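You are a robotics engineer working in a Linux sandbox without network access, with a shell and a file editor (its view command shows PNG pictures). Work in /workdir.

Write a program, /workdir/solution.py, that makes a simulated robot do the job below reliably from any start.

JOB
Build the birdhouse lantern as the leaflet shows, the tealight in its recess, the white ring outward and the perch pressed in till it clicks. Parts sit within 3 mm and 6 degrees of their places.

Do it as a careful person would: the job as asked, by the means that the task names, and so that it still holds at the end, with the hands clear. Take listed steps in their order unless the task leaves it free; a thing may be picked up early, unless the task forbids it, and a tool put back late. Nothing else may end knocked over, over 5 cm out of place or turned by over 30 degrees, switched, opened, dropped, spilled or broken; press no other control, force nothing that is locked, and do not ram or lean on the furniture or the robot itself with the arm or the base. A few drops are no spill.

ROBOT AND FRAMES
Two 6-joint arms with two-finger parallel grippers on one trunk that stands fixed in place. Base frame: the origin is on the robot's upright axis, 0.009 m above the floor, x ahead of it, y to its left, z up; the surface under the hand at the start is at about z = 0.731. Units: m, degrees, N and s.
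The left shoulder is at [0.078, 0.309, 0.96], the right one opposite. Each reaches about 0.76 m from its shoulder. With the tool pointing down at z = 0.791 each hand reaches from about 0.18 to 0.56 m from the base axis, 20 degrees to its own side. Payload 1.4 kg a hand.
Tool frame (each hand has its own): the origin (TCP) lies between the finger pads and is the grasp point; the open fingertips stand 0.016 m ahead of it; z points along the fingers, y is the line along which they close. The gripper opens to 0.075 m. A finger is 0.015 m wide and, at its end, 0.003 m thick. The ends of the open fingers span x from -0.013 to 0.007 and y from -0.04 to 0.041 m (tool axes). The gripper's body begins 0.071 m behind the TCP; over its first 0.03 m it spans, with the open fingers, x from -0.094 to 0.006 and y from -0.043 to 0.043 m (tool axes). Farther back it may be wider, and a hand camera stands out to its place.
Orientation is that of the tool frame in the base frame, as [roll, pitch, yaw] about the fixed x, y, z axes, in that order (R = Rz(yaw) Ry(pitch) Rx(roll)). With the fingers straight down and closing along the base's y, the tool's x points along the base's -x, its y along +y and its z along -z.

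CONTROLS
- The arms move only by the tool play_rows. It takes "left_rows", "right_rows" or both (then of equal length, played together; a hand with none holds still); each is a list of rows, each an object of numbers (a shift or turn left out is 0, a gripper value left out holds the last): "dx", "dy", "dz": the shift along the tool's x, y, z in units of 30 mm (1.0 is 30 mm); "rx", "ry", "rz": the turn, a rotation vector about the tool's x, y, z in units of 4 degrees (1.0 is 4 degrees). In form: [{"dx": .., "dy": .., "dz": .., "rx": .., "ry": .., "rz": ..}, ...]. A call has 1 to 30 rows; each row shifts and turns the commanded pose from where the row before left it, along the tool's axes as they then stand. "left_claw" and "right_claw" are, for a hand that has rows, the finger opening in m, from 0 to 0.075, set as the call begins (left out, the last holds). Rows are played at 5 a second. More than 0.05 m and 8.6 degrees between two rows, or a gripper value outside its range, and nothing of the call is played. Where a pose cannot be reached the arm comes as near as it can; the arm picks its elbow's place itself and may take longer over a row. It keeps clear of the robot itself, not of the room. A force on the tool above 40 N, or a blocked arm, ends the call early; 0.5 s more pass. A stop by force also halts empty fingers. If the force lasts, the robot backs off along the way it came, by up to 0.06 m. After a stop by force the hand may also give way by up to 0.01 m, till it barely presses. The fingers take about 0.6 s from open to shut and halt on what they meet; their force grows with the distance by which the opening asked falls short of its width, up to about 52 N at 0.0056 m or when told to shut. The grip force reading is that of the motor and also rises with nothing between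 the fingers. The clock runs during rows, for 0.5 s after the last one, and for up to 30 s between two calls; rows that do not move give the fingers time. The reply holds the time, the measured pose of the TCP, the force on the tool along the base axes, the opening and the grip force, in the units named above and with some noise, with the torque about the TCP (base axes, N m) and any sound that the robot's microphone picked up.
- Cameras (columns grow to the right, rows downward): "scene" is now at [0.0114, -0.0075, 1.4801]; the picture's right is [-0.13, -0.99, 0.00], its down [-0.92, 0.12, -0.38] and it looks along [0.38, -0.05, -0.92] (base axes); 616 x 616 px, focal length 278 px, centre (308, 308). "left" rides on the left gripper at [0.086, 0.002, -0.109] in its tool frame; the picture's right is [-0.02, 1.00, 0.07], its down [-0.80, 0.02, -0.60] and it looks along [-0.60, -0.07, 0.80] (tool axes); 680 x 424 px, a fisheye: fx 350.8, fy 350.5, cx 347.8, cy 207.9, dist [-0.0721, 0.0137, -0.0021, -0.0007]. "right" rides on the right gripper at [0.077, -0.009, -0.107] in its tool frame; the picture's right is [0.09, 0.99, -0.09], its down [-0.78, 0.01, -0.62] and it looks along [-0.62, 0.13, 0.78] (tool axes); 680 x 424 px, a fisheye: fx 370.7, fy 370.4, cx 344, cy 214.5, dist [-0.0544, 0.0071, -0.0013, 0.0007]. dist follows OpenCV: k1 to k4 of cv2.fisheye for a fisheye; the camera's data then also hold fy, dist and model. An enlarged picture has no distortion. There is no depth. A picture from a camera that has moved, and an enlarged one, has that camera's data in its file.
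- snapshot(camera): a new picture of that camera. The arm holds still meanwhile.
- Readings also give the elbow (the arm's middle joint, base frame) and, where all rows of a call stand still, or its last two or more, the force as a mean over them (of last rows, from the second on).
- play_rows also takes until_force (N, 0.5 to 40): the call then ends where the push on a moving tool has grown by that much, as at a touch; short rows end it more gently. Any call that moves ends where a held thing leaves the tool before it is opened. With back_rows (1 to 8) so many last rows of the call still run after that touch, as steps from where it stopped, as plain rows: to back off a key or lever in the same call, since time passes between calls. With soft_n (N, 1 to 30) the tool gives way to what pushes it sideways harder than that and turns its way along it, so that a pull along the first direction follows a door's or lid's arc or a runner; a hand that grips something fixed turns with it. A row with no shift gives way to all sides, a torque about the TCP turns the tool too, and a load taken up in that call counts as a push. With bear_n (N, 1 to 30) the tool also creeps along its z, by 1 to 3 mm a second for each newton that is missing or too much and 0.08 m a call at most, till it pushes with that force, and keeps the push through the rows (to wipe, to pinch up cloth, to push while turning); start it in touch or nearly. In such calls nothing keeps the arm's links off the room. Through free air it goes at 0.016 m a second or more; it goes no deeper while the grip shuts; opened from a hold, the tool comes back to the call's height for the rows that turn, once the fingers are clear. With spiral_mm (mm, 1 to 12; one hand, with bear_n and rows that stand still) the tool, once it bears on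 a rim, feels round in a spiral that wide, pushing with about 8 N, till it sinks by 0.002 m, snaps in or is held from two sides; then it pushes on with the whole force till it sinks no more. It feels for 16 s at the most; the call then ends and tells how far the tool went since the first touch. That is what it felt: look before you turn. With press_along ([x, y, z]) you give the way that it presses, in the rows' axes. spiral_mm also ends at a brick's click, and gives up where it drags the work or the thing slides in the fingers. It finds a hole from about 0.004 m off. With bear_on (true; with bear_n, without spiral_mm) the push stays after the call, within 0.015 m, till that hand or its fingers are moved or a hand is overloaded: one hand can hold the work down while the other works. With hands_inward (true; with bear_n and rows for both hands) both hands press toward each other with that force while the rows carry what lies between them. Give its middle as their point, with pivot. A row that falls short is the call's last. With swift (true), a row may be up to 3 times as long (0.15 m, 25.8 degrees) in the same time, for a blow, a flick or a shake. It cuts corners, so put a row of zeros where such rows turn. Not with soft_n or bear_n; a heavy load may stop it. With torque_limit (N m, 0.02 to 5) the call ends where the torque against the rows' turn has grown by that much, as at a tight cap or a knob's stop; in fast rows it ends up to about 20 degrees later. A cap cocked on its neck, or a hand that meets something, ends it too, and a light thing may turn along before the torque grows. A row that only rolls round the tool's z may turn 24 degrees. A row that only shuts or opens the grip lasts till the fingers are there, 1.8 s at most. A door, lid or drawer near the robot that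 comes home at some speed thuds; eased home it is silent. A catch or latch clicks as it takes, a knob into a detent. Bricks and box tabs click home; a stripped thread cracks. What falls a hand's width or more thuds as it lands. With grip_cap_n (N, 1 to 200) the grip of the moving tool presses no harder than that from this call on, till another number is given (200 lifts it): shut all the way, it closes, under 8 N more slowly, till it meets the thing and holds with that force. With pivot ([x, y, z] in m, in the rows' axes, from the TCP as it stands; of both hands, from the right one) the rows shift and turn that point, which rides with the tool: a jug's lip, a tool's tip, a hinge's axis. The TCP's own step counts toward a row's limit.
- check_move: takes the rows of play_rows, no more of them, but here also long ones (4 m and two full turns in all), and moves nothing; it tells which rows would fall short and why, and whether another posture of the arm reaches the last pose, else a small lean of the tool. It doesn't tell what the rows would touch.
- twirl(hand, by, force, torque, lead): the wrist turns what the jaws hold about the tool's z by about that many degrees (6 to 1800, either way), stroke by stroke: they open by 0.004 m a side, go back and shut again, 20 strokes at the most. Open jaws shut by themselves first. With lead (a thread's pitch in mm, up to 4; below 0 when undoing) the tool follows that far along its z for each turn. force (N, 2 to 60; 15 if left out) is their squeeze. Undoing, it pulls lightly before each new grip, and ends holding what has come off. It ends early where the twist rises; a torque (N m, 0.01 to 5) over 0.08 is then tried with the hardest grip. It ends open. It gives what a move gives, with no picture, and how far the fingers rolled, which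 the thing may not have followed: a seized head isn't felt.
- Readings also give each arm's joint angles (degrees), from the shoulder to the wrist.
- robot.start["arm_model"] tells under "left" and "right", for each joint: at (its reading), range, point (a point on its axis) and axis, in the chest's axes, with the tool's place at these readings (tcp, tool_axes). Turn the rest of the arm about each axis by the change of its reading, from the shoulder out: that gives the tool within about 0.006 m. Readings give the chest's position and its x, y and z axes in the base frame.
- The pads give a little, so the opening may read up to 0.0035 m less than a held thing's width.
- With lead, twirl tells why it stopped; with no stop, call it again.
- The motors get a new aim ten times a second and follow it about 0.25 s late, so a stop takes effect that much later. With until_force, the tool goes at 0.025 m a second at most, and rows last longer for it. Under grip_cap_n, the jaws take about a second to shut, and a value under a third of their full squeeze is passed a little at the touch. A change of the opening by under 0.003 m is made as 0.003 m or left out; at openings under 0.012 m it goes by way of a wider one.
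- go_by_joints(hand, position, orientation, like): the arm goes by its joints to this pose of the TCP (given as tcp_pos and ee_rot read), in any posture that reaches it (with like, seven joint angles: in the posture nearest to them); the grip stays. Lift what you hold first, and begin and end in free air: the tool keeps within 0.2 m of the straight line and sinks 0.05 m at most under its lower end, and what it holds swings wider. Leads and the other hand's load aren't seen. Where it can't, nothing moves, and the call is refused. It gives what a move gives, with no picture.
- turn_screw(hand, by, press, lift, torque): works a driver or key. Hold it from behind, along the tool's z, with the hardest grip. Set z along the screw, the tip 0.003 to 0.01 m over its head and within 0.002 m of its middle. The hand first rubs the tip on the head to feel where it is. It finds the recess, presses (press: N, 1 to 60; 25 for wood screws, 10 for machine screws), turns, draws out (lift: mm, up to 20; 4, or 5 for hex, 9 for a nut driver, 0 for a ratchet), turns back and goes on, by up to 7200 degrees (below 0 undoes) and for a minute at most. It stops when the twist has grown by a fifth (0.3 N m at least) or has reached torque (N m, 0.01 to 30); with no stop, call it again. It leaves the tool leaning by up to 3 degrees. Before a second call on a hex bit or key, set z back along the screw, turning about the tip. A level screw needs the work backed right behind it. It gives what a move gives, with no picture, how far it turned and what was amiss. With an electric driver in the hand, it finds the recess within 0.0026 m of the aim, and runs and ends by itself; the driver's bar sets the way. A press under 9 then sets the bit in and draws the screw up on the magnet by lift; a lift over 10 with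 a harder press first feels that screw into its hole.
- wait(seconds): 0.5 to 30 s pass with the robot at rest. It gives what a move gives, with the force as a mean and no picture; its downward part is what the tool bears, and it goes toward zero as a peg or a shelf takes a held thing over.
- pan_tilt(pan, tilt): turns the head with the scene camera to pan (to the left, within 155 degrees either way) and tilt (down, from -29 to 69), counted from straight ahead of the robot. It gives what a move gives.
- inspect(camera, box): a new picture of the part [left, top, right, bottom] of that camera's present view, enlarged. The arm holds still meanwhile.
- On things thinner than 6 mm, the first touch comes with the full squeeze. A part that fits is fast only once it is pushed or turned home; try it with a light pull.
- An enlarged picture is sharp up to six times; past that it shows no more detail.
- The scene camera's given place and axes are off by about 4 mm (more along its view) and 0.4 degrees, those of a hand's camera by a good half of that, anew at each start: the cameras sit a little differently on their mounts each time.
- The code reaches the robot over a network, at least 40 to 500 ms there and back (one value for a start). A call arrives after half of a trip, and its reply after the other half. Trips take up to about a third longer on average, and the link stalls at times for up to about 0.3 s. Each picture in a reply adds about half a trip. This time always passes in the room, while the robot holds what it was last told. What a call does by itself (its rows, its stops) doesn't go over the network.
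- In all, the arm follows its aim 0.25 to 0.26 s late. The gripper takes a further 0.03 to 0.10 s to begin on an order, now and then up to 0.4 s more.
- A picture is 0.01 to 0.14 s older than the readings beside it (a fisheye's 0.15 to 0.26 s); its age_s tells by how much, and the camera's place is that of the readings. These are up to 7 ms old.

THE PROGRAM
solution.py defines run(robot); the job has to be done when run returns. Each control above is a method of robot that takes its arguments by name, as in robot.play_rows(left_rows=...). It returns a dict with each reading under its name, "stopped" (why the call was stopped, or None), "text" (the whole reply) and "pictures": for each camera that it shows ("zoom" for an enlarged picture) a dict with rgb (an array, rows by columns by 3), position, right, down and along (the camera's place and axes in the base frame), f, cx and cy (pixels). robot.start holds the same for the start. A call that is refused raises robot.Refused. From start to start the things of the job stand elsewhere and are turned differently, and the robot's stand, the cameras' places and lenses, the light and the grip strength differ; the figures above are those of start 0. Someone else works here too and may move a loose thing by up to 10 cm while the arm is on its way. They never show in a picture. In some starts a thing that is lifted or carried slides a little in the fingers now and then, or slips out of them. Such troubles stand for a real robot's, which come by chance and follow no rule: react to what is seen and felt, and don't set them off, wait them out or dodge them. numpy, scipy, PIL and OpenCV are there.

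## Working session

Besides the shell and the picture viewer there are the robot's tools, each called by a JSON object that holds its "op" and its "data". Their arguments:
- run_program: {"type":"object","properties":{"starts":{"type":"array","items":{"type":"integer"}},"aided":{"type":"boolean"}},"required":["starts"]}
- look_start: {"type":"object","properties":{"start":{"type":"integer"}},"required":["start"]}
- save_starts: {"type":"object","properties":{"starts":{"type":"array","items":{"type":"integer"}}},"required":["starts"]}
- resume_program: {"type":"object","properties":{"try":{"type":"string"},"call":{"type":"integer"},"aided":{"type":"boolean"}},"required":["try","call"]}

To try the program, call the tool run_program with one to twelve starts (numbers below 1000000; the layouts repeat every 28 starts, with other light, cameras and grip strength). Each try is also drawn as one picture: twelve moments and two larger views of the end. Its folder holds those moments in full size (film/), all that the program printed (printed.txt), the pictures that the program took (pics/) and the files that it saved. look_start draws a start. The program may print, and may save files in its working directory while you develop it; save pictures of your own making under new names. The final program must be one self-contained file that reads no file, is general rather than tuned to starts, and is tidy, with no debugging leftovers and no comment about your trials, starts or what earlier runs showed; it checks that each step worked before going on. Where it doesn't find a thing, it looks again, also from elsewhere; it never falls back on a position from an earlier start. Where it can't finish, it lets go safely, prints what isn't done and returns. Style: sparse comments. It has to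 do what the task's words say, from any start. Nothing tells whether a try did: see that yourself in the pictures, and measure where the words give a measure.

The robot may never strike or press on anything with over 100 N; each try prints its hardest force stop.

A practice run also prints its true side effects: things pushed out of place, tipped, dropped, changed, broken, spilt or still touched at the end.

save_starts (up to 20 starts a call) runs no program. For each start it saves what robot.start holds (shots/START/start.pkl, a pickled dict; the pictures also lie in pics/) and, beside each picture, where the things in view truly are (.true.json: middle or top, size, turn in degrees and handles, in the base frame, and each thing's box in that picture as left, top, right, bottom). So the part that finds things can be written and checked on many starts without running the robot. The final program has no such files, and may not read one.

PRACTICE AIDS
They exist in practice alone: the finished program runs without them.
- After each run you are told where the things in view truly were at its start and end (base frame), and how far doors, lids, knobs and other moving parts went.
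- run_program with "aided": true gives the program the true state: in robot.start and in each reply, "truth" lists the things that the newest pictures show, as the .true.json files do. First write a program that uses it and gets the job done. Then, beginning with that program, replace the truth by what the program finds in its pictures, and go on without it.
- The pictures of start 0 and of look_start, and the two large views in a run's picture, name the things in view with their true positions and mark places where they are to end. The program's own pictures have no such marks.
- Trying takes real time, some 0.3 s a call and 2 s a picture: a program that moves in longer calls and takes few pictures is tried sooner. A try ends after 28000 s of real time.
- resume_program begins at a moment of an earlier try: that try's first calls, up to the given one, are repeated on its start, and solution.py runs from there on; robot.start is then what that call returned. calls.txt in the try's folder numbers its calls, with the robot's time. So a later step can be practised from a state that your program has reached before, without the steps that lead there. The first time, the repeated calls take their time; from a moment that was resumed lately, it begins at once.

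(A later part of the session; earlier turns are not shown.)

View /workdir/tmp/a.png

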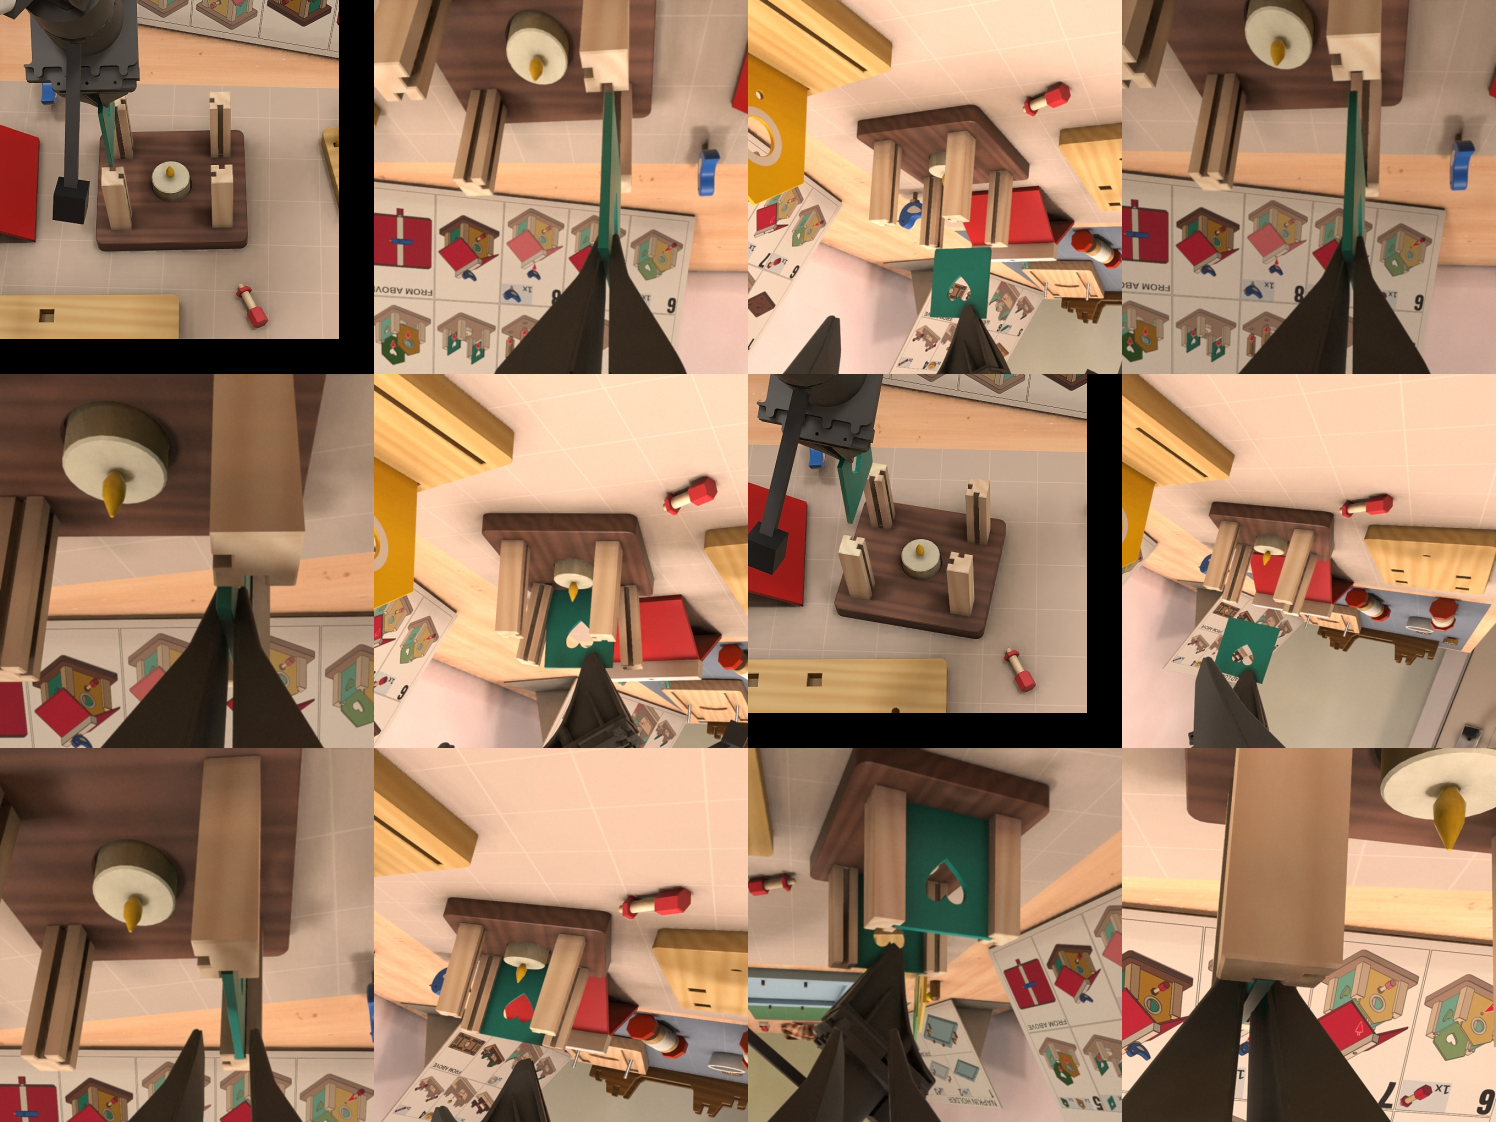

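```bash
cd /workdir && wc -l src/*.py && cat src/g_site.py
```

```text
   264 src/a_core.py
   166 src/b_shape.py
    80 src/c_kit.py
   207 src/d_fit.py
   223 src/e_robot.py
   379 src/f_find.py
   241 src/g_site.py
   612 src/h_plan.py
   655 src/i_job.py
  2827 total


# ---------------------------------------------------------------- keeping track of the bench

SEEN, GONE, SLOT_PLAY = 0.42, 0.3, 5.5 * DEG


def leeway(part, factor=1.0):
    """How far a part may have strayed since it was last seen, as a covariance."""
    if part.held:
        return part.doubt([3, 0.4, 3, 0.9, 3.6, 0.9] if factor > 1 else [0.05] * 6, part.parent.T)
    if part.parent is None:
        swing = 0.08 / norm(part.shape.high - part.shape.low)
        return spread_of(part, np.array([1.5, 1.5, 2, *[0.6 + swing] * 3] if part.askew else [1, 1, 0, 0, 0, swing]) * factor)
    sigmas = {"post": (0.3, 0.3, 0.05, 0.25, 0.25, 2), "tealight": (0.5, 0.5, 0.1, 0.1, 0.1, 0),
              "bird": (0.3, 0.3, 0.2, 1, 1, 2), "perch": (0.3, 0.2, 0.2, 2, 1, 1), "roof": (0.6, 1, 0.4, 0.3, 0.5, 0.7)}
    return part.doubt(np.array(sigmas.get(part.kind, (0.8, 0.3, 0.1, 0.7, 0.1, 0.4))) * factor)


class Site:
    """The robot and what it knows of the bench."""

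    def __init__(self, robot):
        self.robot, self.head = robot, View.of(robot.start["pictures"]["scene"])
        self.errors = Errors(self.head.origin)
        self.arms = tuple(Arm(hand, robot, self.errors) for hand in HANDS)
        self.arms[0].other, self.arms[1].other = self.arms[::-1]
        self.level, self.scale = 0.74, 1.0
        self.parts, self.plate, self.leaflets, self.clutter = [], Part("plate", np.eye(4)), [], []
        self.first_survey, self.first_places = None, {}

    @property
    def things(self):
        return [*self.parts, *self.leaflets, self.plate]

    @property
    def standing(self):
        return [thing for thing in self.things if not thing.held]

    def all_of(self, kind):
        return [part for part in self.parts if part.kind == kind]

    def riders(self, body):
        return [part for part in self.parts if body in part.chain]

    @contextlib.contextmanager
    def without(self, roots):
        """Leaves these things out of account for a while."""
        parts, self.parts = self.parts, [part for part in self.parts if part.chain[-1] not in roots]
        try:
            yield
        finally:
            self.parts = parts

    def on_bench(self, points, margin=0.03):
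        """Whether the points lie over the stretch of the bench that the kit was spread on."""
        corners = np.concatenate([part.corners for part in self.first_places.values()])
        return Delaunay((corners[:, None, :2] + ring(margin, sides=4)).reshape(-1, 2)).find_simplex(points[..., :2]) >= 0

    def rescale(self, factor):
        eye = self.head.origin
        for part in (*self.parts, *self.leaflets, *self.first_places.values()):
            if part.held:
                part.put(shifted(part.T, (part.origin - part.parent.lens.origin) * (factor - 1)))
                part.scale *= factor
            else:
                part.rescale(factor, eye)
        self.level, self.scale = eye[2] + (self.level - eye[2]) * factor, self.scale * factor

    def enlarge(self, arm, box):
        """An enlarged picture from the arm's camera, or with no arm from the scene camera."""
        picture = self.robot.inspect(camera=arm.hand if arm else "scene", box=[int(v) for v in box])["pictures"]["zoom"]
        return arm.mounted(picture) if arm else View.of(picture)

    def picture(self, arm, points, focus=()):
        """An enlarged picture of the points, as far as they are near those of the focus."""
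        lens = arm.lens if arm else self.head
        uv = np.clip(lens.project(points), 0, lens.size)
        if len(focus):
            inner = lens.project(focus)
            uv = np.clip(uv, inner.min(0) - 90, inner.max(0) + 90)
        half = np.clip(np.ptp(uv, axis=0).max() / 2 + (36 if arm else 7), lens.size[0] / 12, lens.size[1] / 2)
        middle = np.clip((uv.min(0) + uv.max(0)) / 2, half, lens.size - half)
        return self.enlarge(arm, np.r_[middle - half, middle + half])

    def calibrate(self, arm):
        """Finds how the hand's camera truly sits, from its view of the fingers."""
        tracks = []
        for opening in (0.02, WIDE_OPEN):
            arm.grip(opening)
            view = self.picture(arm, apply(arm.T, grid([0], (-0.05, 0.05), (-0.01, 0.02))))
            view = View(np.uint8(np.sqrt(view.rgb * 255.0)), view.seat, view.f, view.centre, None, view.parent)
            tracks += [Track(view, part) for part in hand_parts(opening, arm)[:2]]
        fit(tracks, {arm.mount: arm.mount.doubt([2, 2, 3, 0.25, 0.25, 0.25], arm.lens.T)}, (2, 2, 1.5, 1, 0.6, 0.3, 0.2))

    def tracks(self, view, parts):
        blockers = [*self.things, *self.arms]
        return [t for part in parts if len((t := Track(view, part, blockers)).edges)]

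    def look(self, parts, arms, scene=True, unsure=(), touching=False):
        """Fits the parts and the arms' poses to new pictures. Gives each part's likeness, if it is in sight.

        The parts in unsure are searched for some millimetres around; the others show where the cameras are.
        The poses of arms that are touching something hold only till they are next reckoned.
        """
        views = []
        for arm in [None] * scene + list(arms):
            tracks = self.tracks(arm.lens if arm else self.head, parts)
            if sum(t.extent for t in tracks) > (0.02 if arm else 0.07):
                points = [t.part.place(t.edges[:, 0]) for t in tracks]
                focus = [p for t, own in zip(tracks, points) if t.part in unsure for p in own]
                views.append(self.picture(arm, np.concatenate(points), focus))
        return self.study(views, parts, unsure, touching)

    def reckon(self):
        for arm in self.arms:
            arm.reckon()

    def study(self, views, parts, unsure, touching=False):
        for part in parts:
            if part.home is not None:
                part.seat = nudged(part.home, gap(part.home, part.seat) / 2)
        before = self.errors.expect(self.arms)
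        play = block_diag(*(arm.backlash() * (touching and arm.squeezing) for arm in self.arms))
        doubts = {self.arms: before + play} | {part: leeway(part, 3 if part in unsure else 1) for part in parts}
        focus = pose(np.mean([part.middle for part in parts], 0))
        doubts |= {view: view.doubt([0.2, 0.2, 2, 0.3, 0.3, 0], focus) for view in views if not view.parent}
        homes = {body: body.seat for body in (*self.arms, *parts, *views)}
        if unsure and parts[0].held and views[1:]:
            self.seek(parts[0], [view for view in views if parts[0].parent in view.chain], doubts[parts[0]])
        views = [view for view in views if self.register(view, parts, unsure, doubts, homes)]
        for part in unsure:
            self.seek(part, views, doubts[part])
        tracks = [t for view in views for t in self.tracks(view, parts)]
        after = fit(tracks, doubts, (1.2, 0.7, 0.4, 0.3), homes | {part: part.seat for part in unsure})[:12, :12]
        likenesses = {part: max(likeness([t]) for t in own) for part in parts
                      if (own := [t for t in tracks if t.part is part and t.extent > 0.02])}
        missed = [part for part in unsure if likenesses.get(part, 1) < SEEN]
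        for part in missed:
            part.seat = homes[part]
        if not touching:
            if not missed or max(likenesses.values()) > SURE:
                self.errors.learn(self.arms, before, after)
                self.rescale(self.errors.take_scale())
            self.reckon()
        for part in parts:
            if part.kind in FACINGS and part.home is None and FACINGS[part.kind](part, views, [*self.things, *self.arms]):
                raise Surprise(f"the {part.kind} faces another way")
        return likenesses

    def register(self, view, parts, unsure, doubts, homes):
        """Lines a picture up with the parts that stand still in it. Tells whether it can be used."""
        arm = view.chain[-1] if view.parent else None
        outside = [t.part for t in self.tracks(view, parts) if arm not in t.part.chain and (arm or not t.part.held)]
        anchors = [p for p in outside if p not in unsure] or [p for p in outside if p is parts[0] and not p.askew]
        if not anchors:
            return True
        body = arm or anchors[0].chain[-1]
        doubt = body.doubt([2, 2, 0, 0, 0, 1], pose(anchors[0].middle))
        if arm:
            k = 6 * self.arms.index(arm)
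            doubt = doubt + doubts[self.arms][k:k + 6, k:k + 6]
        for factor in (1, 4):
            search(view, anchors, body, doubt * factor, [*self.things, *self.arms])
            tracks = self.tracks(view, anchors)
            fit(tracks, {body: doubt * factor}, (2, 1.2, 0.7), homes)
            if likeness(tracks) > SEEN:
                return True
            body.seat = homes[body]
        return anchors[0] in unsure

    def seek(self, part, views, doubt):
        """Searches each picture for the part and keeps the pose that suits them all best."""
        starts, trials = [(1, 0, part.seat), (12, 0.1, part.seat)], []
        if part.held:
            starts.append((2, 0.03, part.lodged))
            starts += [(12, 0.18, pose(Z * 0.008, turn(Y * swivel * DEG)) @ shifted(part.seat, -Z * 0.008))
                       for swivel in (40, -40, 80, -80)]
        elif part.parent and part.parent.kind == "wall rack":
            starts += [(2, 0.03, part.seat @ pose(R=turn(X * (side * SLOT_PLAY - part.T[2, 1])))) for side in (1, 0, -1)]
        if part.kind in ("perch", "bird") and part.home is None:
            starts.append((6, 0.08, part.seat @ upright((part.shape.low + part.shape.high) * X * part.scale, np.pi)))
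        for (factor, handicap, home), view in [(starts[0], None), *itertools.product(starts, views)]:
            if factor > 1 and best_first(trials)[0][0] > (0.75 if part.kind == "perch" else 0.66):
                break
            part.seat = home
            if view:
                search(view, [part], part, doubt * factor, [*self.things, *self.arms], 100 if factor == 1 else 70)
            tracks = [t for v in views for t in self.tracks(v, [part])]
            fit(tracks, {part: doubt * factor}, (1.5, 0.9, 0.5), {part: home})
            trials.append((likeness(tracks) - handicap, part.seat))
            if all(track.support > 0.87 for track in tracks):
                break
        part.seat = best_first(trials)[0][1]

    def survey(self):
        """New pictures of the whole bench."""
        wide = self.head = View.of(self.robot.snapshot(camera="scene")["pictures"]["scene"])
        farthest = np.tan(np.arccos(-wide.T[2, 2]) - 53.5 * DEG)
        corners = wide.centre + grid((-0.645, -0.225, 0.195), (farthest, farthest + 0.42)) * wide.f
        tiles = [self.enlarge(None, np.r_[corner, corner + 0.45 * wide.f]) for corner in corners]
        return Survey([wide, *tiles], self.level, [*self.leaflets, self.plate, *self.arms])

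    def find_kit(self):
        """Finds the parts, with the head turned to either side if need be."""
        pan, tilt = self.robot.start["head pan, tilt"]
        for aside in (14, -14, None):
            survey = self.first_survey = self.survey()
            try:
                self.parts, self.leaflets = survey.kit()
                break
            except Trouble:
                if aside is None:
                    raise
                self.robot.pan_tilt(pan=pan + aside, tilt=tilt)
        self.clutter, self.scale = [Clutter(survey)], self.parts[0].scale
        self.first_places = {part: part.at(part.T) for part in self.parts if not part.parent and not part.lost}

    def recheck(self):
        """Surveys the bench anew. What has gone from its place counts as lost."""
        survey, seated = self.survey(), []
        for root in [part for part in self.parts if not part.parent and not part.lost]:
            riders = [part for part in self.riders(root) if part is not root]
            if survey.follow(root, riders):
                seated += [part for part in riders if part.kind not in ("tealight", "perch")]
            elif root.kind in RESTS and survey.openness(root) > 0.5:
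                root.lose()
                continue
            survey.blockers += [root, *riders]
        for part in seated:
            probe = copy.copy(part)
            if survey.openness(probe) > 0.7 and survey.match(probe, [3, 1, 1, 3, 1, 3]) < GONE:
                survey.blockers.remove(part)
                part.lose()
        return survey

    def glance(self, arm):
        """Surveys of what the arm's camera sees to either side."""
        blockers, (width, height) = [*(thing for thing in self.things if not thing.lost), *self.arms], arm.lens.size
        views = [self.enlarge(arm, (left, 0, left + 0.9 * height, 0.9 * height)) for left in (0, width - 0.9 * height)]
        return [Survey([view], self.level, blockers) for view in views]
```

```bash
cd /workdir && cat src/e_robot.py
```

```text
# ---------------------------------------------------------------- the robot

WIDE_OPEN, FINGERTIP = 0.075, 0.016
HAND_MASS_AT = np.array([-0.03, 0, -0.11])
# sections through a finger: z, how far it reaches along x, its thickness, and a margin (mm)
FINGER_RIBS = [(16, -5, 3, 0.5), (8, -14, 4, 0.5), (0, -22, 6, 1), (-10, -33, 8, 2), (-20, -44, 13, 2.5), (-30, -57, 18, 3),
               (-42, -86, 24, 3), (-58, -92, 26, 3)]
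FINGER_BALLS = [(x, side * y, z, margin) for z, end, back, margin in FINGER_RIBS
                for x in np.linspace(end, 6, 2 + (6 - end) // 24) for side in (1, -1) for y in (0.5, back)]
FINGER_BALLS += [(x, side * y, z, margin) for a, b in zip(FINGER_RIBS, FINGER_RIBS[1:])
                 for z, end, back, margin in np.linspace(a, b, 2 + int(norm(np.subtract(a, b)[:2]) / (4 + 2 * a[3])))[1:-1]
                 for x, y in ((end, 0.5), (6, back)) for side in (1, -1)]
HAND_BALLS = np.array(FINGER_BALLS + [(x, y, -73, 15) for x in (-82, -56, -32, -6) for y in (-32, 0, 32)]
                      + [(-44, 0, z, 31) for z in (-100, -125, -150, -170)] + [(-78, 0, -96, 21), (90, -3, -120, 27)]
                      + [(x, 0, -120, 9) for x in (-5, 12, 29, 46, 63)]) / 1000
FINGERTIPS = HAND_BALLS[:8, :3]


def hand_balls(opening):
    """Middles and radii of balls that cover a hand, in its tool frame."""
    sides = np.sign(HAND_BALLS[:, 1]) * (np.arange(len(HAND_BALLS)) < len(FINGER_BALLS))
    return HAND_BALLS[:, :3] + np.multiply.outer(opening, np.outer(sides, Y / 2)), HAND_BALLS[:, 3]


def hand_parts(opening, tool=None):
    return [Part(kind, pose(Y * side * opening / 2), 1.0, tool) for kind, side in (("finger", 1), ("thumb", -1), ("palm", 0))]


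def limb_balls(hand, T):
    """Middles and radii of balls that cover an arm from its shoulder to its wrist."""
    q = joints_of(hand, T)[0]
    shoulder, elbow, wrist, knuckle = np.moveaxis(arm_points(hand, q), -2, 0)
    across = np.stack([-np.sin(q[..., 0]), np.cos(q[..., 0]), 0 * q[..., 0]], -1)
    motor = np.cross(across, unit(wrist - knuckle))
    crook = elbow + 0.06 * np.cross(unit(wrist - elbow), across)
    middles = [a + (b - a) * t for a, b in ((shoulder, elbow), (crook, wrist)) for t in np.linspace(0, 1, 7)]
    middles += [knuckle + 0.06 * motor, (wrist + knuckle) / 2 + 0.05 * motor]
    return np.stack(middles, -2), np.array([0.048] * 9 + [0.04] * 4 + [0.045, 0.04, 0.034])


def own_room(hand, T):
    """The free space between an upper arm and its hand's camera or fingers."""
    limbs, outermost = limb_balls(hand, T)[0][..., :7, None, :], apply(T, np.array([(0.09, 0, -0.12), (0, 0, 0)]))
    return norm(limbs - outermost[..., None, :, :]).min((-1, -2)) - 0.064


class Errors:
    """A running estimate of how far the tools truly are from their readings.

    Shared by the arms: shift, yaw and scale of the scene camera's world. For each arm: joint offsets, play and
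    sag under gravity, and a remainder that holds only near the posture of the last look.
    """

    SHARED = [0.007, 0.007, 0.006, 0.5 * DEG, 0.011]
    OWN = np.r_[np.array([0.5, 0.5, 0.5, 1.3, 1.3, 1.3, 0.35, 0.35, 0.35, 1, 1, 3, 3]) * DEG, np.ones(9)]

    def __init__(self, eye):
        self.eye, self.anchors = eye, {hand: np.zeros(6) for hand in HANDS}
        self.covariance = np.diag(np.r_[self.SHARED, self.OWN, self.OWN] ** 2)
        self.state = np.zeros(len(self.covariance))
        self.columns = dict(zip(HANDS, np.split(np.arange(5, len(self.state)), 2)))
        for columns in self.columns.values():
            self.state[columns[6:9]] = 0.9 * DEG

    def kinship(self, hand, read):
        return np.exp(-(norm(joints_of(hand, read)[0] - self.anchors[hand]) / 0.7) ** 2)

    def rates(self, hand, read):
        points, axes = joint_axes(hand, read)
        out = read[:3, 3] - self.eye
        joints = joint_moves(hand, read).T
        levers = (np.cross(apply(read, HAND_MASS_AT) - points, -Z) * axes).sum(1)
        loaded = np.tanh(levers[3:] / (0.02, 0.02, 0.008))
        remainder = np.c_[joints * np.r_[0.15, 0.1, 0.1, 0.8 - 0.6 * loaded ** 2] * DEG, np.eye(6, 3) * 5e-4]
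        J = np.zeros((6, len(self.state)))
        J[:3, :3], J[:, 3], J[:3, 4] = np.eye(3), np.r_[np.cross(Z, out), Z], out
        J[:, self.columns[hand]] = np.c_[joints, joints[:, 3:] * loaded, (joints * levers)[:, 1:5],
                                         remainder * self.kinship(hand, read)]
        return J

    def offset(self, hand, read):
        return self.rates(hand, read) @ self.state

    def expect(self, arms):
        """Moves on to a look from the arms' present postures and gives the joint doubt of their poses."""
        for arm in arms:
            kin, local = self.kinship(arm.hand, arm.read), self.columns[arm.hand][13:]
            self.state[local] *= kin
            self.covariance[local] *= kin
            self.covariance[:, local] *= kin
            self.covariance[local, local] += 1 - 0.7 * kin ** 2
            self.anchors[arm.hand] = joints_of(arm.hand, arm.read)[0]
        J = np.vstack([self.rates(arm.hand, arm.read) for arm in arms])
        return J @ self.covariance @ J.T

    def learn(self, arms, before, after):
        """Takes in the poses that a look gave the arms, and how it narrowed their doubt."""
        J = np.vstack([self.rates(arm.hand, arm.read) for arm in arms])
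        gain = self.covariance @ J.T @ np.linalg.inv(before)
        self.state += gain @ (np.concatenate([gap(arm.read, arm.T) for arm in arms]) - J @ self.state)
        narrowed = self.covariance - gain @ (before - after) @ gain.T
        self.covariance = (narrowed + narrowed.T) / 2

    def take_scale(self):
        """The factor by which the scene camera's world has to grow; it then counts as done."""
        factor, self.state[4] = 1 / (1 + self.state[4]), 0
        return factor


class Arm(Body):
    """One arm. Its pose is the true one of its tool, as far as that is known."""

    def __init__(self, hand, robot, errors):
        super().__init__(np.eye(4))
        self.hand, self.robot, self.errors = hand, robot, errors
        self.load, self.other, self.squeezing = None, None, False
        self.note(robot.start)
        self.aim, self.mount = self.read, Body(np.eye(4), self)
        self.lens = self.mounted(robot.start["pictures"][hand])

    def note(self, reply):
        angles = reply[self.hand + "_ee_rot"]
        self.read = pose(reply[self.hand + "_tcp_pos"], Rotation.from_euler("xyz", angles, degrees=True).as_matrix())
        self.opening, self.force = reply[self.hand + "_grip_width"], np.array(reply[self.hand + "_wrist_force"])
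        self.reckon()

    def reckon(self):
        self.seat = nudged(self.read, self.errors.offset(self.hand, self.read))

    def at(self, T):
        double = copy.copy(self)
        double.seat = T
        return double

    def setting(self, T):
        """The reading at which the tool truly is at T."""
        read = T
        for _ in range(3):
            read = nudged(T, -self.errors.offset(self.hand, read))
        return read

    def mounted(self, picture):
        view = View.of(picture)
        view.seat, view.parent = inverse(self.read) @ view.seat, self.mount
        return view

    def backlash(self):
        """How far a touch may move the tool within the play of its wrist, as a covariance."""
        moves = joint_moves(self.hand, self.read)[3:] * DEG
        return moves.T @ moves

    def hides(self, points, eye):
        middles, radii = limb_balls(self.hand, self.T)
        rays = unit(points - eye)
        along = np.clip(rays @ (middles - eye).T, 0.03, norm(points - eye)[:, None])
        hidden = (norm(eye + along[..., None] * rays[:, None] - middles) < radii).any(1)
        for part in hand_parts(self.opening, self):
            hidden[~hidden] = part.hides(points[~hidden], eye + 0.02 * rays[~hidden])
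        return hidden

    def distance(self, points):
        middles, radii = limb_balls(self.hand, self.T)
        limbs = (norm(points[..., None, :] - middles) - radii).min(-1)
        return np.min([limbs] + [part.distance(points) for part in hand_parts(self.opening, self)], 0)

    def rows(self, aims):
        poses = np.array([self.aim, *aims])
        steps = inverse(poses[:-1]) @ poses[1:]
        return [dict(zip(("dx", "dy", "dz", "rx", "ry", "rz"), map(float, row)))
                for row in np.c_[steps[:, :3, 3] / 0.03, turn_vector(steps[:, :3, :3]) / (4 * DEG)]]

    def play(self, *paths, **options):
        """Sends the commanded pose along a path, and that of the other arm along a second. Gives the last reply."""
        arms = (self, self.other)
        for first in range(0, len(paths[0]), 30):
            legs = {arm: path[first:first + 30] for arm, path in zip(arms, paths)}
            reply = self.robot.play_rows(**{arm.hand + "_rows": arm.rows(leg) for arm, leg in legs.items()}, **options)
            cut = reply["stopped"] or "out of reach" in reply["text"]
            for arm in arms:
                lead = gap(arm.read, arm.aim)
                arm.note(reply)
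                arm.aim = nudged(arm.read, lead) if arm not in legs else arm.read if cut else legs[arm][-1]
            for arm in arms:
                if arm.load and (arm.opening < 0.001 or arm is self and "left the tool" in str(reply["stopped"])):
                    kind = arm.load.kind
                    arm.load.lose(fall=1.0)
                    raise Trouble(f"the {kind} slipped out of the fingers")
            if cut:
                break
        return reply

    def move(self, T, stride=0.02, **options):
        """Takes the tool straight to T."""
        step = gap(self.read, self.setting(T))
        count = int(max(norm(step[:3]) / stride, norm(step[3:]) / (5 * DEG))) + 1
        return self.play(nudged(self.aim, np.r_[1:count + 1, count][:, None] / count * step), **options)

    def steer(self, T, points=((0, 0, 0),), within=0.0008, tries=3):
        """Moves to T and works against the joints' friction till these points of the tool are in place."""
        for _ in range(tries):
            if self.move(T)["stopped"]:
                raise Trouble(f"the {self.hand} hand met something")
            if norm((apply(self.T, points) - apply(T, points)) * (1, 1, 0.5)).max() < within:
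                break

    def ease(self, *ways):
        """Rocks the tool a little along each of these directions."""
        self.play([shifted(self.aim, way * reach) for way in ways for reach in (0.002, -0.002, 0.0012, -0.0006, 0)])

    def bear_down(self, force, within):
        """Presses down harder and harder, as long as the fingertips keep their place. Tells whether they did."""
        lead, tip = lead_for(self.hand, self.read, -force * Z) - np.r_[Z, 0 * Z] * 0.003, apply(self.read, Z * FINGERTIP)
        for _ in range(5):
            self.play([nudged(self.aim, lead / 5)])
            if norm((apply(self.read, Z * FINGERTIP) - tip)[:2]) > within:
                return False
        return True

    def grip(self, opening, force=200):
        self.squeezing = opening == 0
        return self.play([self.aim] * 2, **{self.hand + "_claw": float(np.clip(opening, 0, WIDE_OPEN))}, grip_cap_n=force)
```

```bash
cd /workdir && sed -n 1,340p src/i_job.py
```

```text
# ---------------------------------------------------------------- the job

ORDER = ("tealight", "post", "low wall", "entrance wall", "gable wall", "perch", "roof", "bird")
TIPS = {"post": [(0, 0, -11)], "low wall": [(-34, 0, 0), (34, 0, 0)], "gable wall": [(-42, 0, 0), (42, 0, 0)],
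        "entrance wall": [(-42, 0, 0), (42, 0, 0)], "roof": [(0, -42, 53), (0, 42, 53)], "perch": [(7, 0, 0)]}
PECKS = np.array([(0, 0)] * 4 + [(0, 1), (0, -1), (1, 0), (-1, 0), (0, 0), (0, 0), (0, 2), (0, -2)]) * 0.0006
MOST_STEPS, MOST_REPEATS, MOST_DRAGS, MOST_PUSH = 90, 6, 10, 31


def squeeze_for(part):
    return 6 if part.kind == "tealight" else 200


def tips_of(part):
    """The points of a part that go into its place first."""
    return np.array(TIPS.get(part.kind, [(0, 0, 0)])) * part.scale / 1000


def draggable(part):
    return not (part.parent or part.askew or part.kind in ("post", "bird") and lean_of(part.T) < 45 * DEG)


def sits_in(part):
    miss = gap(part.home, part.seat)
    return norm(miss[:3]) < 0.0026 and norm(miss[3:] * (1, 1, part.kind != "tealight")) < 6 * DEG


class Job:
    def __init__(self, robot):
        self.site = Site(robot)
        self.planner, self.mishaps = Planner(self.site), (Trouble, robot.Refused, ValueError)
        self.order, self.floor, self.front, self.hold = list(ORDER), None, 0, None
        self.drags, self.hunts = collections.Counter(), collections.Counter()

    # ---- where things belong

    def seats(self, kind):
        """The places for parts of that kind, each as the group of its equally good seats."""
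        front, (wall,), (roof,) = self.front, self.site.all_of("entrance wall"), self.site.all_of("roof")
        parent = {"perch": wall, "bird": roof}.get(kind, self.floor)
        spots = {
            "tealight": [[(0, 0, 10.5, yaw) for yaw in range(0, 360, 45)]],
            "post": [[(x, y, 16, 180 + 90 * k)] for k, (x, y) in enumerate(SOCKETS)],
            "low wall": [[(x, 0, 16, yaw) for yaw in (90, -90)] for x in (50, -50)],
            "entrance wall": [[(0, 42 * front, 16, 90 + 90 * front)]],
            "gable wall": [[(0, -42 * front, 16, yaw) for yaw in (0, 180)]],
            "perch": [[(0, -2, 40, 90)]],
            "roof": [[(0, 0, 87.3, yaw) for yaw in (0, 180)]],
            "bird": [[(0, 0, 63.8, 0 if wall.T[:3, 0] @ roof.T[:3, 0] > 0 else 180)]],
        }[kind]
        rolls = pose(R=turn(np.arange(0, 360, 60 if kind == "perch" else 360)[:, None] * DEG * X))
        return [[Part(kind, spot(*place, parent.scale) @ roll, parent.scale, parent) for place in group for roll in rolls]
                for group in spots]

    def house(self):
        return self.site.riders(self.floor)

    def loose(self, kind):
        return [part for part in self.site.all_of(kind) if self.floor not in part.chain]

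    def free_seats(self, kind):
        return [group for group in self.seats(kind)
                if all(norm(part.origin - group[0].origin) > 0.01 for part in self.house() if part.kind == kind)]

    def next_plan(self, kind):
        loose, free = self.loose(kind), self.free_seats(kind)
        table = self.planner.plans([p for p in loose if p.held] or [p for p in loose if not p.lost] or loose, free)
        matchings = [[row[k] for row, k in zip(table, order)] for order in itertools.permutations(range(len(free)), len(table))]
        return min(min(matchings, key=lambda plans: sum(min(p.cost, 15) for p in plans)), key=lambda p: p.cost)

    def rehearse(self, front, limit=np.inf):
        """The cost of the last steps with the entrance on that side of the floor, as far as it is under the limit."""
        self.front, total = front, 0
        before = [(part, part.parent, part.seat) for part in self.site.parts]
        for kind in self.order[3:]:
            if total < limit:
                plan = self.next_plan(kind)
                total += min(plan.cost, STUCK_COST, plan.placing + (8 if draggable(plan.part) and kind != "perch" else np.inf))
            (part,), seat = self.site.all_of(kind), self.seats(kind)[0][0]
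            part.parent, part.seat = seat.parent, seat.seat
        for part, parent, seat in before:
            part.parent, part.seat = parent, seat
        self.front = 0
        return total

    # ---- moving and taking

    def travel(self, arm, T):
        if norm(gap(arm.T, T)) > 0.002:
            if arm.play(self.planner.route(arm, T))["stopped"] or not alike(arm.T, T, 0.03):
                self.planner.snags[arm] += 1
                raise Trouble(f"the {arm.hand} arm met something on its way")
            self.planner.snags[arm] = 0
            arm.aim = nudged(arm.aim, 0.3 * gap(arm.aim, arm.read))

    def make_way(self, arm, focus, stations):
        """Sends the other hand to where it can watch the focus while this one goes through the stations."""
        self.travel(arm.other, self.planner.lookout(arm.other, focus, np.array([arm.T, *stations])))

    def park(self):
        for arm in sorted(self.site.arms, key=lambda arm: -arm.origin[2]):
            swing, lift = (35, -5) if arm.load else (82, -20)
            self.travel(arm, tool_at(arm.hand, np.array([swing * SIDE[arm.hand], lift, -2 - lift, -20, 0, 0]) * DEG))

    def close_in(self, arm, part):
        """Looks at a part that the arm is about to touch. Any wall in a rack may have come to lean the other way."""
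        if part.held:
            seen = self.site.look([part], self.site.arms, False, [part])
        else:
            group = self.site.riders(part.chain[-1])
            seen = self.site.look(group, [arm], True, [p for p in group if p is part or p.kind in WALLS and p.home is None])
            if part.parent and seen.get(part.chain[-1], 1) < LIKELY:
                raise Trouble(f"the {part.chain[-1].kind} is not where it was")
        if seen.get(part, 0) < SEEN:
            self.miss(part, f"the {part.kind} is not where it was")

    def miss(self, part, reason):
        if part.held:
            self.hunts[part] += 1
        elif part.kind in RESTS:
            part.lose()
        raise Trouble(reason)

    def clasp(self, arm, part, grasps, k, skew):
        """Brings the open fingers round the part and shuts them."""
        def goal(short=0.0):
            T = self.planner.floored(grasps.skewed(part, k, *skew)[0])
            return T @ pose(-Z * short) if held else backed(T, short)

        held, yaw, opening, self.hold = part.held, skew[0], grasps.skewed(part, k, *skew)[1], grasps.T[k]
        if opening < arm.opening:
            arm.grip(opening)
        self.travel(arm, goal(STANDOFF))
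        arm.grip(opening)
        planned = goal()
        self.close_in(arm, part)
        in_reach = alike(arm.T, goal(STANDOFF), 0.025) and min(joint_room(arm.hand, goal(d)) for d in (0, 0.025)) > DEG
        clashing = held and self.planner.gaps(arm, goal()[None], opening, [arm.other])[0].min() < 0.001
        if clashing or not in_reach or skew[1] and not alike(planned, goal(), 0.006):
            raise Surprise(f"the {part.kind} has shifted")
        arm.move(goal(0.025))
        self.site.look([part], self.site.arms if held else [arm], False)
        arm.steer(goal())
        if abs(yaw) > 6 * DEG:
            arm.grip(0, 7)
        arm.grip(0, squeeze_for(part))
        narrowest = 0.003 if part.kind == "bird" else max(grasps.widths[k] - 0.0045, 0.001)
        if not narrowest < arm.opening < grasps.widths[k] + 0.004 + 0.03 * abs(yaw):
            self.miss(part, f"the fingers missed the {part.kind}")
        if part.kind in WALLS and not held:
            part.chain[-1].put(skewed(part.chain[-1].T, apply(part.T, grasps.contacts[k]), yaw))

    def take(self, arm, part, grasps, k, skew=(0, 0)):
        self.clasp(arm, part, grasps, k, skew)
        part.lodge(arm, inverse(self.planner.floored(part.T @ self.hold)) @ part.T)
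        self.hunts[part] = 0

    def lift(self, arm, part):
        """Raises the part clear of where it stood, also if it hangs lower in the hand than planned."""
        height = part.corners[:, 2].min() + LIFT
        arm.move(shifted(arm.T, Z * LIFT), 0.007)
        for seat, *_ in self.seats(part.kind):
            self.draw_back(arm, seat)
        try:
            self.check_hold(arm)
        finally:
            if (short := height - part.corners[:, 2].min()) > 0.005:
                arm.move(shifted(arm.T, Z * min(short, LIFT)), 0.007)

    def fetch(self, plan):
        """Picks the part up and passes it on as planned. Gives the arm that then holds it."""
        arm, part, grasps = plan.arm, plan.part, plan.grasps
        self.hold = grasps.T[plan.holds[0]]
        if part.parent is not arm:
            places = [part] if plan.meetings else [part, plan.seat]
            self.make_way(arm, entry_of(plan.seat), [place.T @ self.hold for place in places])
            self.take(arm, part, grasps, plan.holds[0], plan.skew)
            self.lift(arm, part)
        for k, meeting in zip(plan.holds[1:], plan.meetings):
            self.make_way(arm, meeting[:3, 3], [meeting])
            self.travel(arm, meeting)
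            self.take(arm.other, part, grasps, k)
            arm.grip(arm.opening + SPARE)
            arm.move(arm.T @ pose(-Z * STANDOFF))
            arm = arm.other
            self.check_hold(arm)
        return arm

    def check_hold(self, arm, setting=()):
        """Finds how the part sits in the hand: by its own camera, or by all of them in a setting of other parts."""
        part = arm.load
        seen = self.site.look([*setting, part], self.site.arms if setting else [arm], bool(setting), [part])
        if seen.get(part, 1) < SEEN or not alike(inverse(part.seat), self.hold, 0.01):
            raise Surprise(f"the {part.kind} does not sit in the hand as planned")

    # ---- rearranging

    def shove(self, plan):
        """Slides a thing over the bench, gripping a part that stands in it."""
        arm, part, root = plan.arm, plan.part, plan.part.chain[-1]
        grip = inverse(root.T) @ part.T @ plan.grasps.T[plan.holds[0]]
        self.make_way(arm, root.middle, slide_way(root.T, plan.seat.T) @ grip)
        self.clasp(arm, part, plan.grasps, plan.holds[0], plan.skew)
        start = arm.T
        for T in slide_way(root.T, plan.seat.T)[1:] @ inverse(root.T) @ start:
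            arm.move(T, 0.003)
        root.put(slide_way(root.T, arm.T @ inverse(start) @ root.T)[-1])
        arm.play([nudged(arm.aim, 0.7 * gap(arm.aim, arm.read))])
        arm.grip(arm.opening + SPARE)
        arm.move(backed(arm.T, STANDOFF))
        self.review()

    def rearrange(self, root, burden, bearable, movable=frozenset()):
        """Shoves a thing to where the coming steps are easier, or first a movable one out of its way. Tells whether it did."""
        if self.drags[root] >= MOST_DRAGS or any(arm.load for arm in self.site.arms) or burden(np.inf) < bearable:
            return False
        if not (plan := self.planner.shove(root, burden, movable)):
            return False
        way = slide_way(root.T, plan.seat.T)
        if blockers := self.planner.in_way(root, way):
            thing, points = blockers.pop(), apply(way, root.shape.points * root.scale)
            moved = (self.shelve(thing) if thing.kind == "roof"
                     else self.rearrange(thing, lambda _: STUCK_COST * (thing.distance(points).min() < 0.018), 1))
            return moved or self.rearrange(root, burden, bearable, movable - {thing})
        self.drags[root] += 1
        self.planner.goals.append(plan.seat.T)
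        self.shove(plan)
        return True

    def shelve(self, roof):
        """Lays the roof on the post rack, if that is empty and in reach. Tells whether it did."""
        (rack,) = self.site.all_of("post rack")
        seats = [Part("roof", spot(x, y, 16, yaw, rack.scale), rack.scale, rack)
                 for x, y, yaw in grid((0, -15, 15), (0, -15, 15), (0, 180))]
        with self.site.without({rack}):
            seats = list(itertools.compress(seats, self.planner.roomy(roof, np.array([seat.T for seat in seats]))))
        if self.loose("post") or not seats or not np.isfinite((plan := self.planner.plans([roof], [seats])[0][0]).cost):
            return False
        self.carry_out(plan)
        return True

    def set_down(self, arm, place):
        part = arm.load
        self.planner.goals.append(place.T)
        self.make_way(arm, place.origin, [place.T @ self.hold])
        self.travel(arm, shifted(place.T, Z * HOVER) @ inverse(part.seat))
        self.check_hold(arm, [self.floor])
        self.release(arm, place)
        self.close_in(arm, part)

    def release(self, arm, place):
        arm.steer(shifted(place.T, Z * 0.006) @ inverse(arm.load.seat))
        arm.move(shifted(place.T, -Z * 0.002) @ inverse(arm.load.seat), 0.002)
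        arm.load.lodge(place.parent, place.seat)
        arm.grip(arm.opening + SPARE)
        arm.move(backed(arm.T, STANDOFF))

    def lay_aside(self, arm):
        """Lays the arm's load on the bench however it hangs in the fingers."""
        part, place = arm.load, self.planner.free_place(arm)
        above = shifted(place.T, Z * HOVER) @ inverse(part.seat)
        self.make_way(arm, place.origin, [above])
        self.travel(arm, shifted(above, Z * 0.02))
        if arm.move(shifted(above, Z * (0.006 - HOVER)), 0.004, until_force=12)["stopped"]:
            place = part.at(shifted(part.T, Z * 0.002))
        self.release(arm, place)
        part.lose()

    def drag(self, arm, part, T, shift, force):
        """Slides a part over the bench with the shut fingers. They press down with that force, and anew if they skid."""
        start = part.middle
        self.make_way(arm, part.middle, [T, swept(arm.hand, T, shift)])
        arm.grip(0)
        self.travel(arm, shifted(T, Z * HOVER))
        for within in (0.0033, 0.004, np.inf):
            for height in (0.008, 0.002):
                self.close_in(arm, part)
                arm.steer(shifted(T, part.middle - start + Z * height))
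            if firm := arm.bear_down(force, within):
                arm.play(swept(arm.hand, arm.aim, np.linspace(0, 1, 30)[:, None] * shift))
            arm.play(nudged(arm.aim, np.linspace(0.2, 1, 5)[:, None] * gap(arm.aim, shifted(arm.read, Z * HOVER))))
            if firm:
                break
        part.lodge(None, shifted(part.seat, shift))
        self.review()

    def bring_nearer(self, plan):
        """Slides the part to where it is easier to take. Tells whether there was such a place."""
        part, planner = plan.part, self.planner
        if not draggable(part) or plan.cost <= plan.placing + DRAG_COST + 1 or self.drags[part] >= MOST_DRAGS:
            return False
        home, grasps, rather_on_top = part.seat, Grasps(part), part.kind == "tealight" or self.drags[part] % 2 == 1

        def after(shift, cost):
            part.seat = shifted(home, shift)
            result, part.seat = cost(), home
            return result + 10 * norm(shift)

        def picking():
            return min(planner.picks(arm, part, grasps)[0].min() for arm in self.site.arms)

        best, choice = plan.cost - 1, None
        for shift in sorted(planner.shifts(part), key=lambda shift: after(shift, picking))[:8]:
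            cost = DRAG_COST + after(shift, lambda: self.next_plan(part.kind).cost)
            if cost > best + 1:
                break
            for share, more in ((1, 0), (0.5, DRAG_COST)):
                if cost + more < best:
                    extra, arm, T, force = planner.drag(part, share * shift, rather_on_top)
                    if cost + more + extra / 2 < best:
                        best, choice = cost + more + extra / 2, (arm, part, T, share * shift, force)
        if choice:
            self.drags[part] += 1
            self.drag(*choice)
        return bool(choice)

    def put_back(self, rack):
        """Slides an empty rack toward its first place. Tells whether it did."""
        away = rack.origin - self.site.first_places[rack].origin
        shifts = [shift for shift in self.planner.shifts(rack) if norm(away + shift) < norm(away) - 0.015]
        for shift in sorted(shifts, key=lambda shift: norm(away + shift) + 0.7 * norm(shift))[:8]:
            cost, arm, T, force = self.planner.drag(rack, shift, self.drags[rack] < MOST_DRAGS)
            if np.isfinite(cost):
                self.drags[rack] += 1
                self.drag(arm, rack, T, shift, force)
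                return True
        return False

    # ---- putting in

    def aim_for(self, seat):
        """Sets a wall's seat between the grooves as the posts truly stand."""
        if seat.kind in WALLS:
            posts = [part for part in self.house() if part.kind == "post"]
            grooves = np.concatenate([post.place([(0.008, 0, 0.08), (0, 0.008, 0.08)]) for post in posts])
            a, b = (grooves[norm(grooves - tip).argmin()] for tip in apply(seat.T, tips_of(seat)))
            seat.put(upright((a + b) / 2 - Z * depth_of(seat), np.arctan2(*(b - a)[1::-1])))
```

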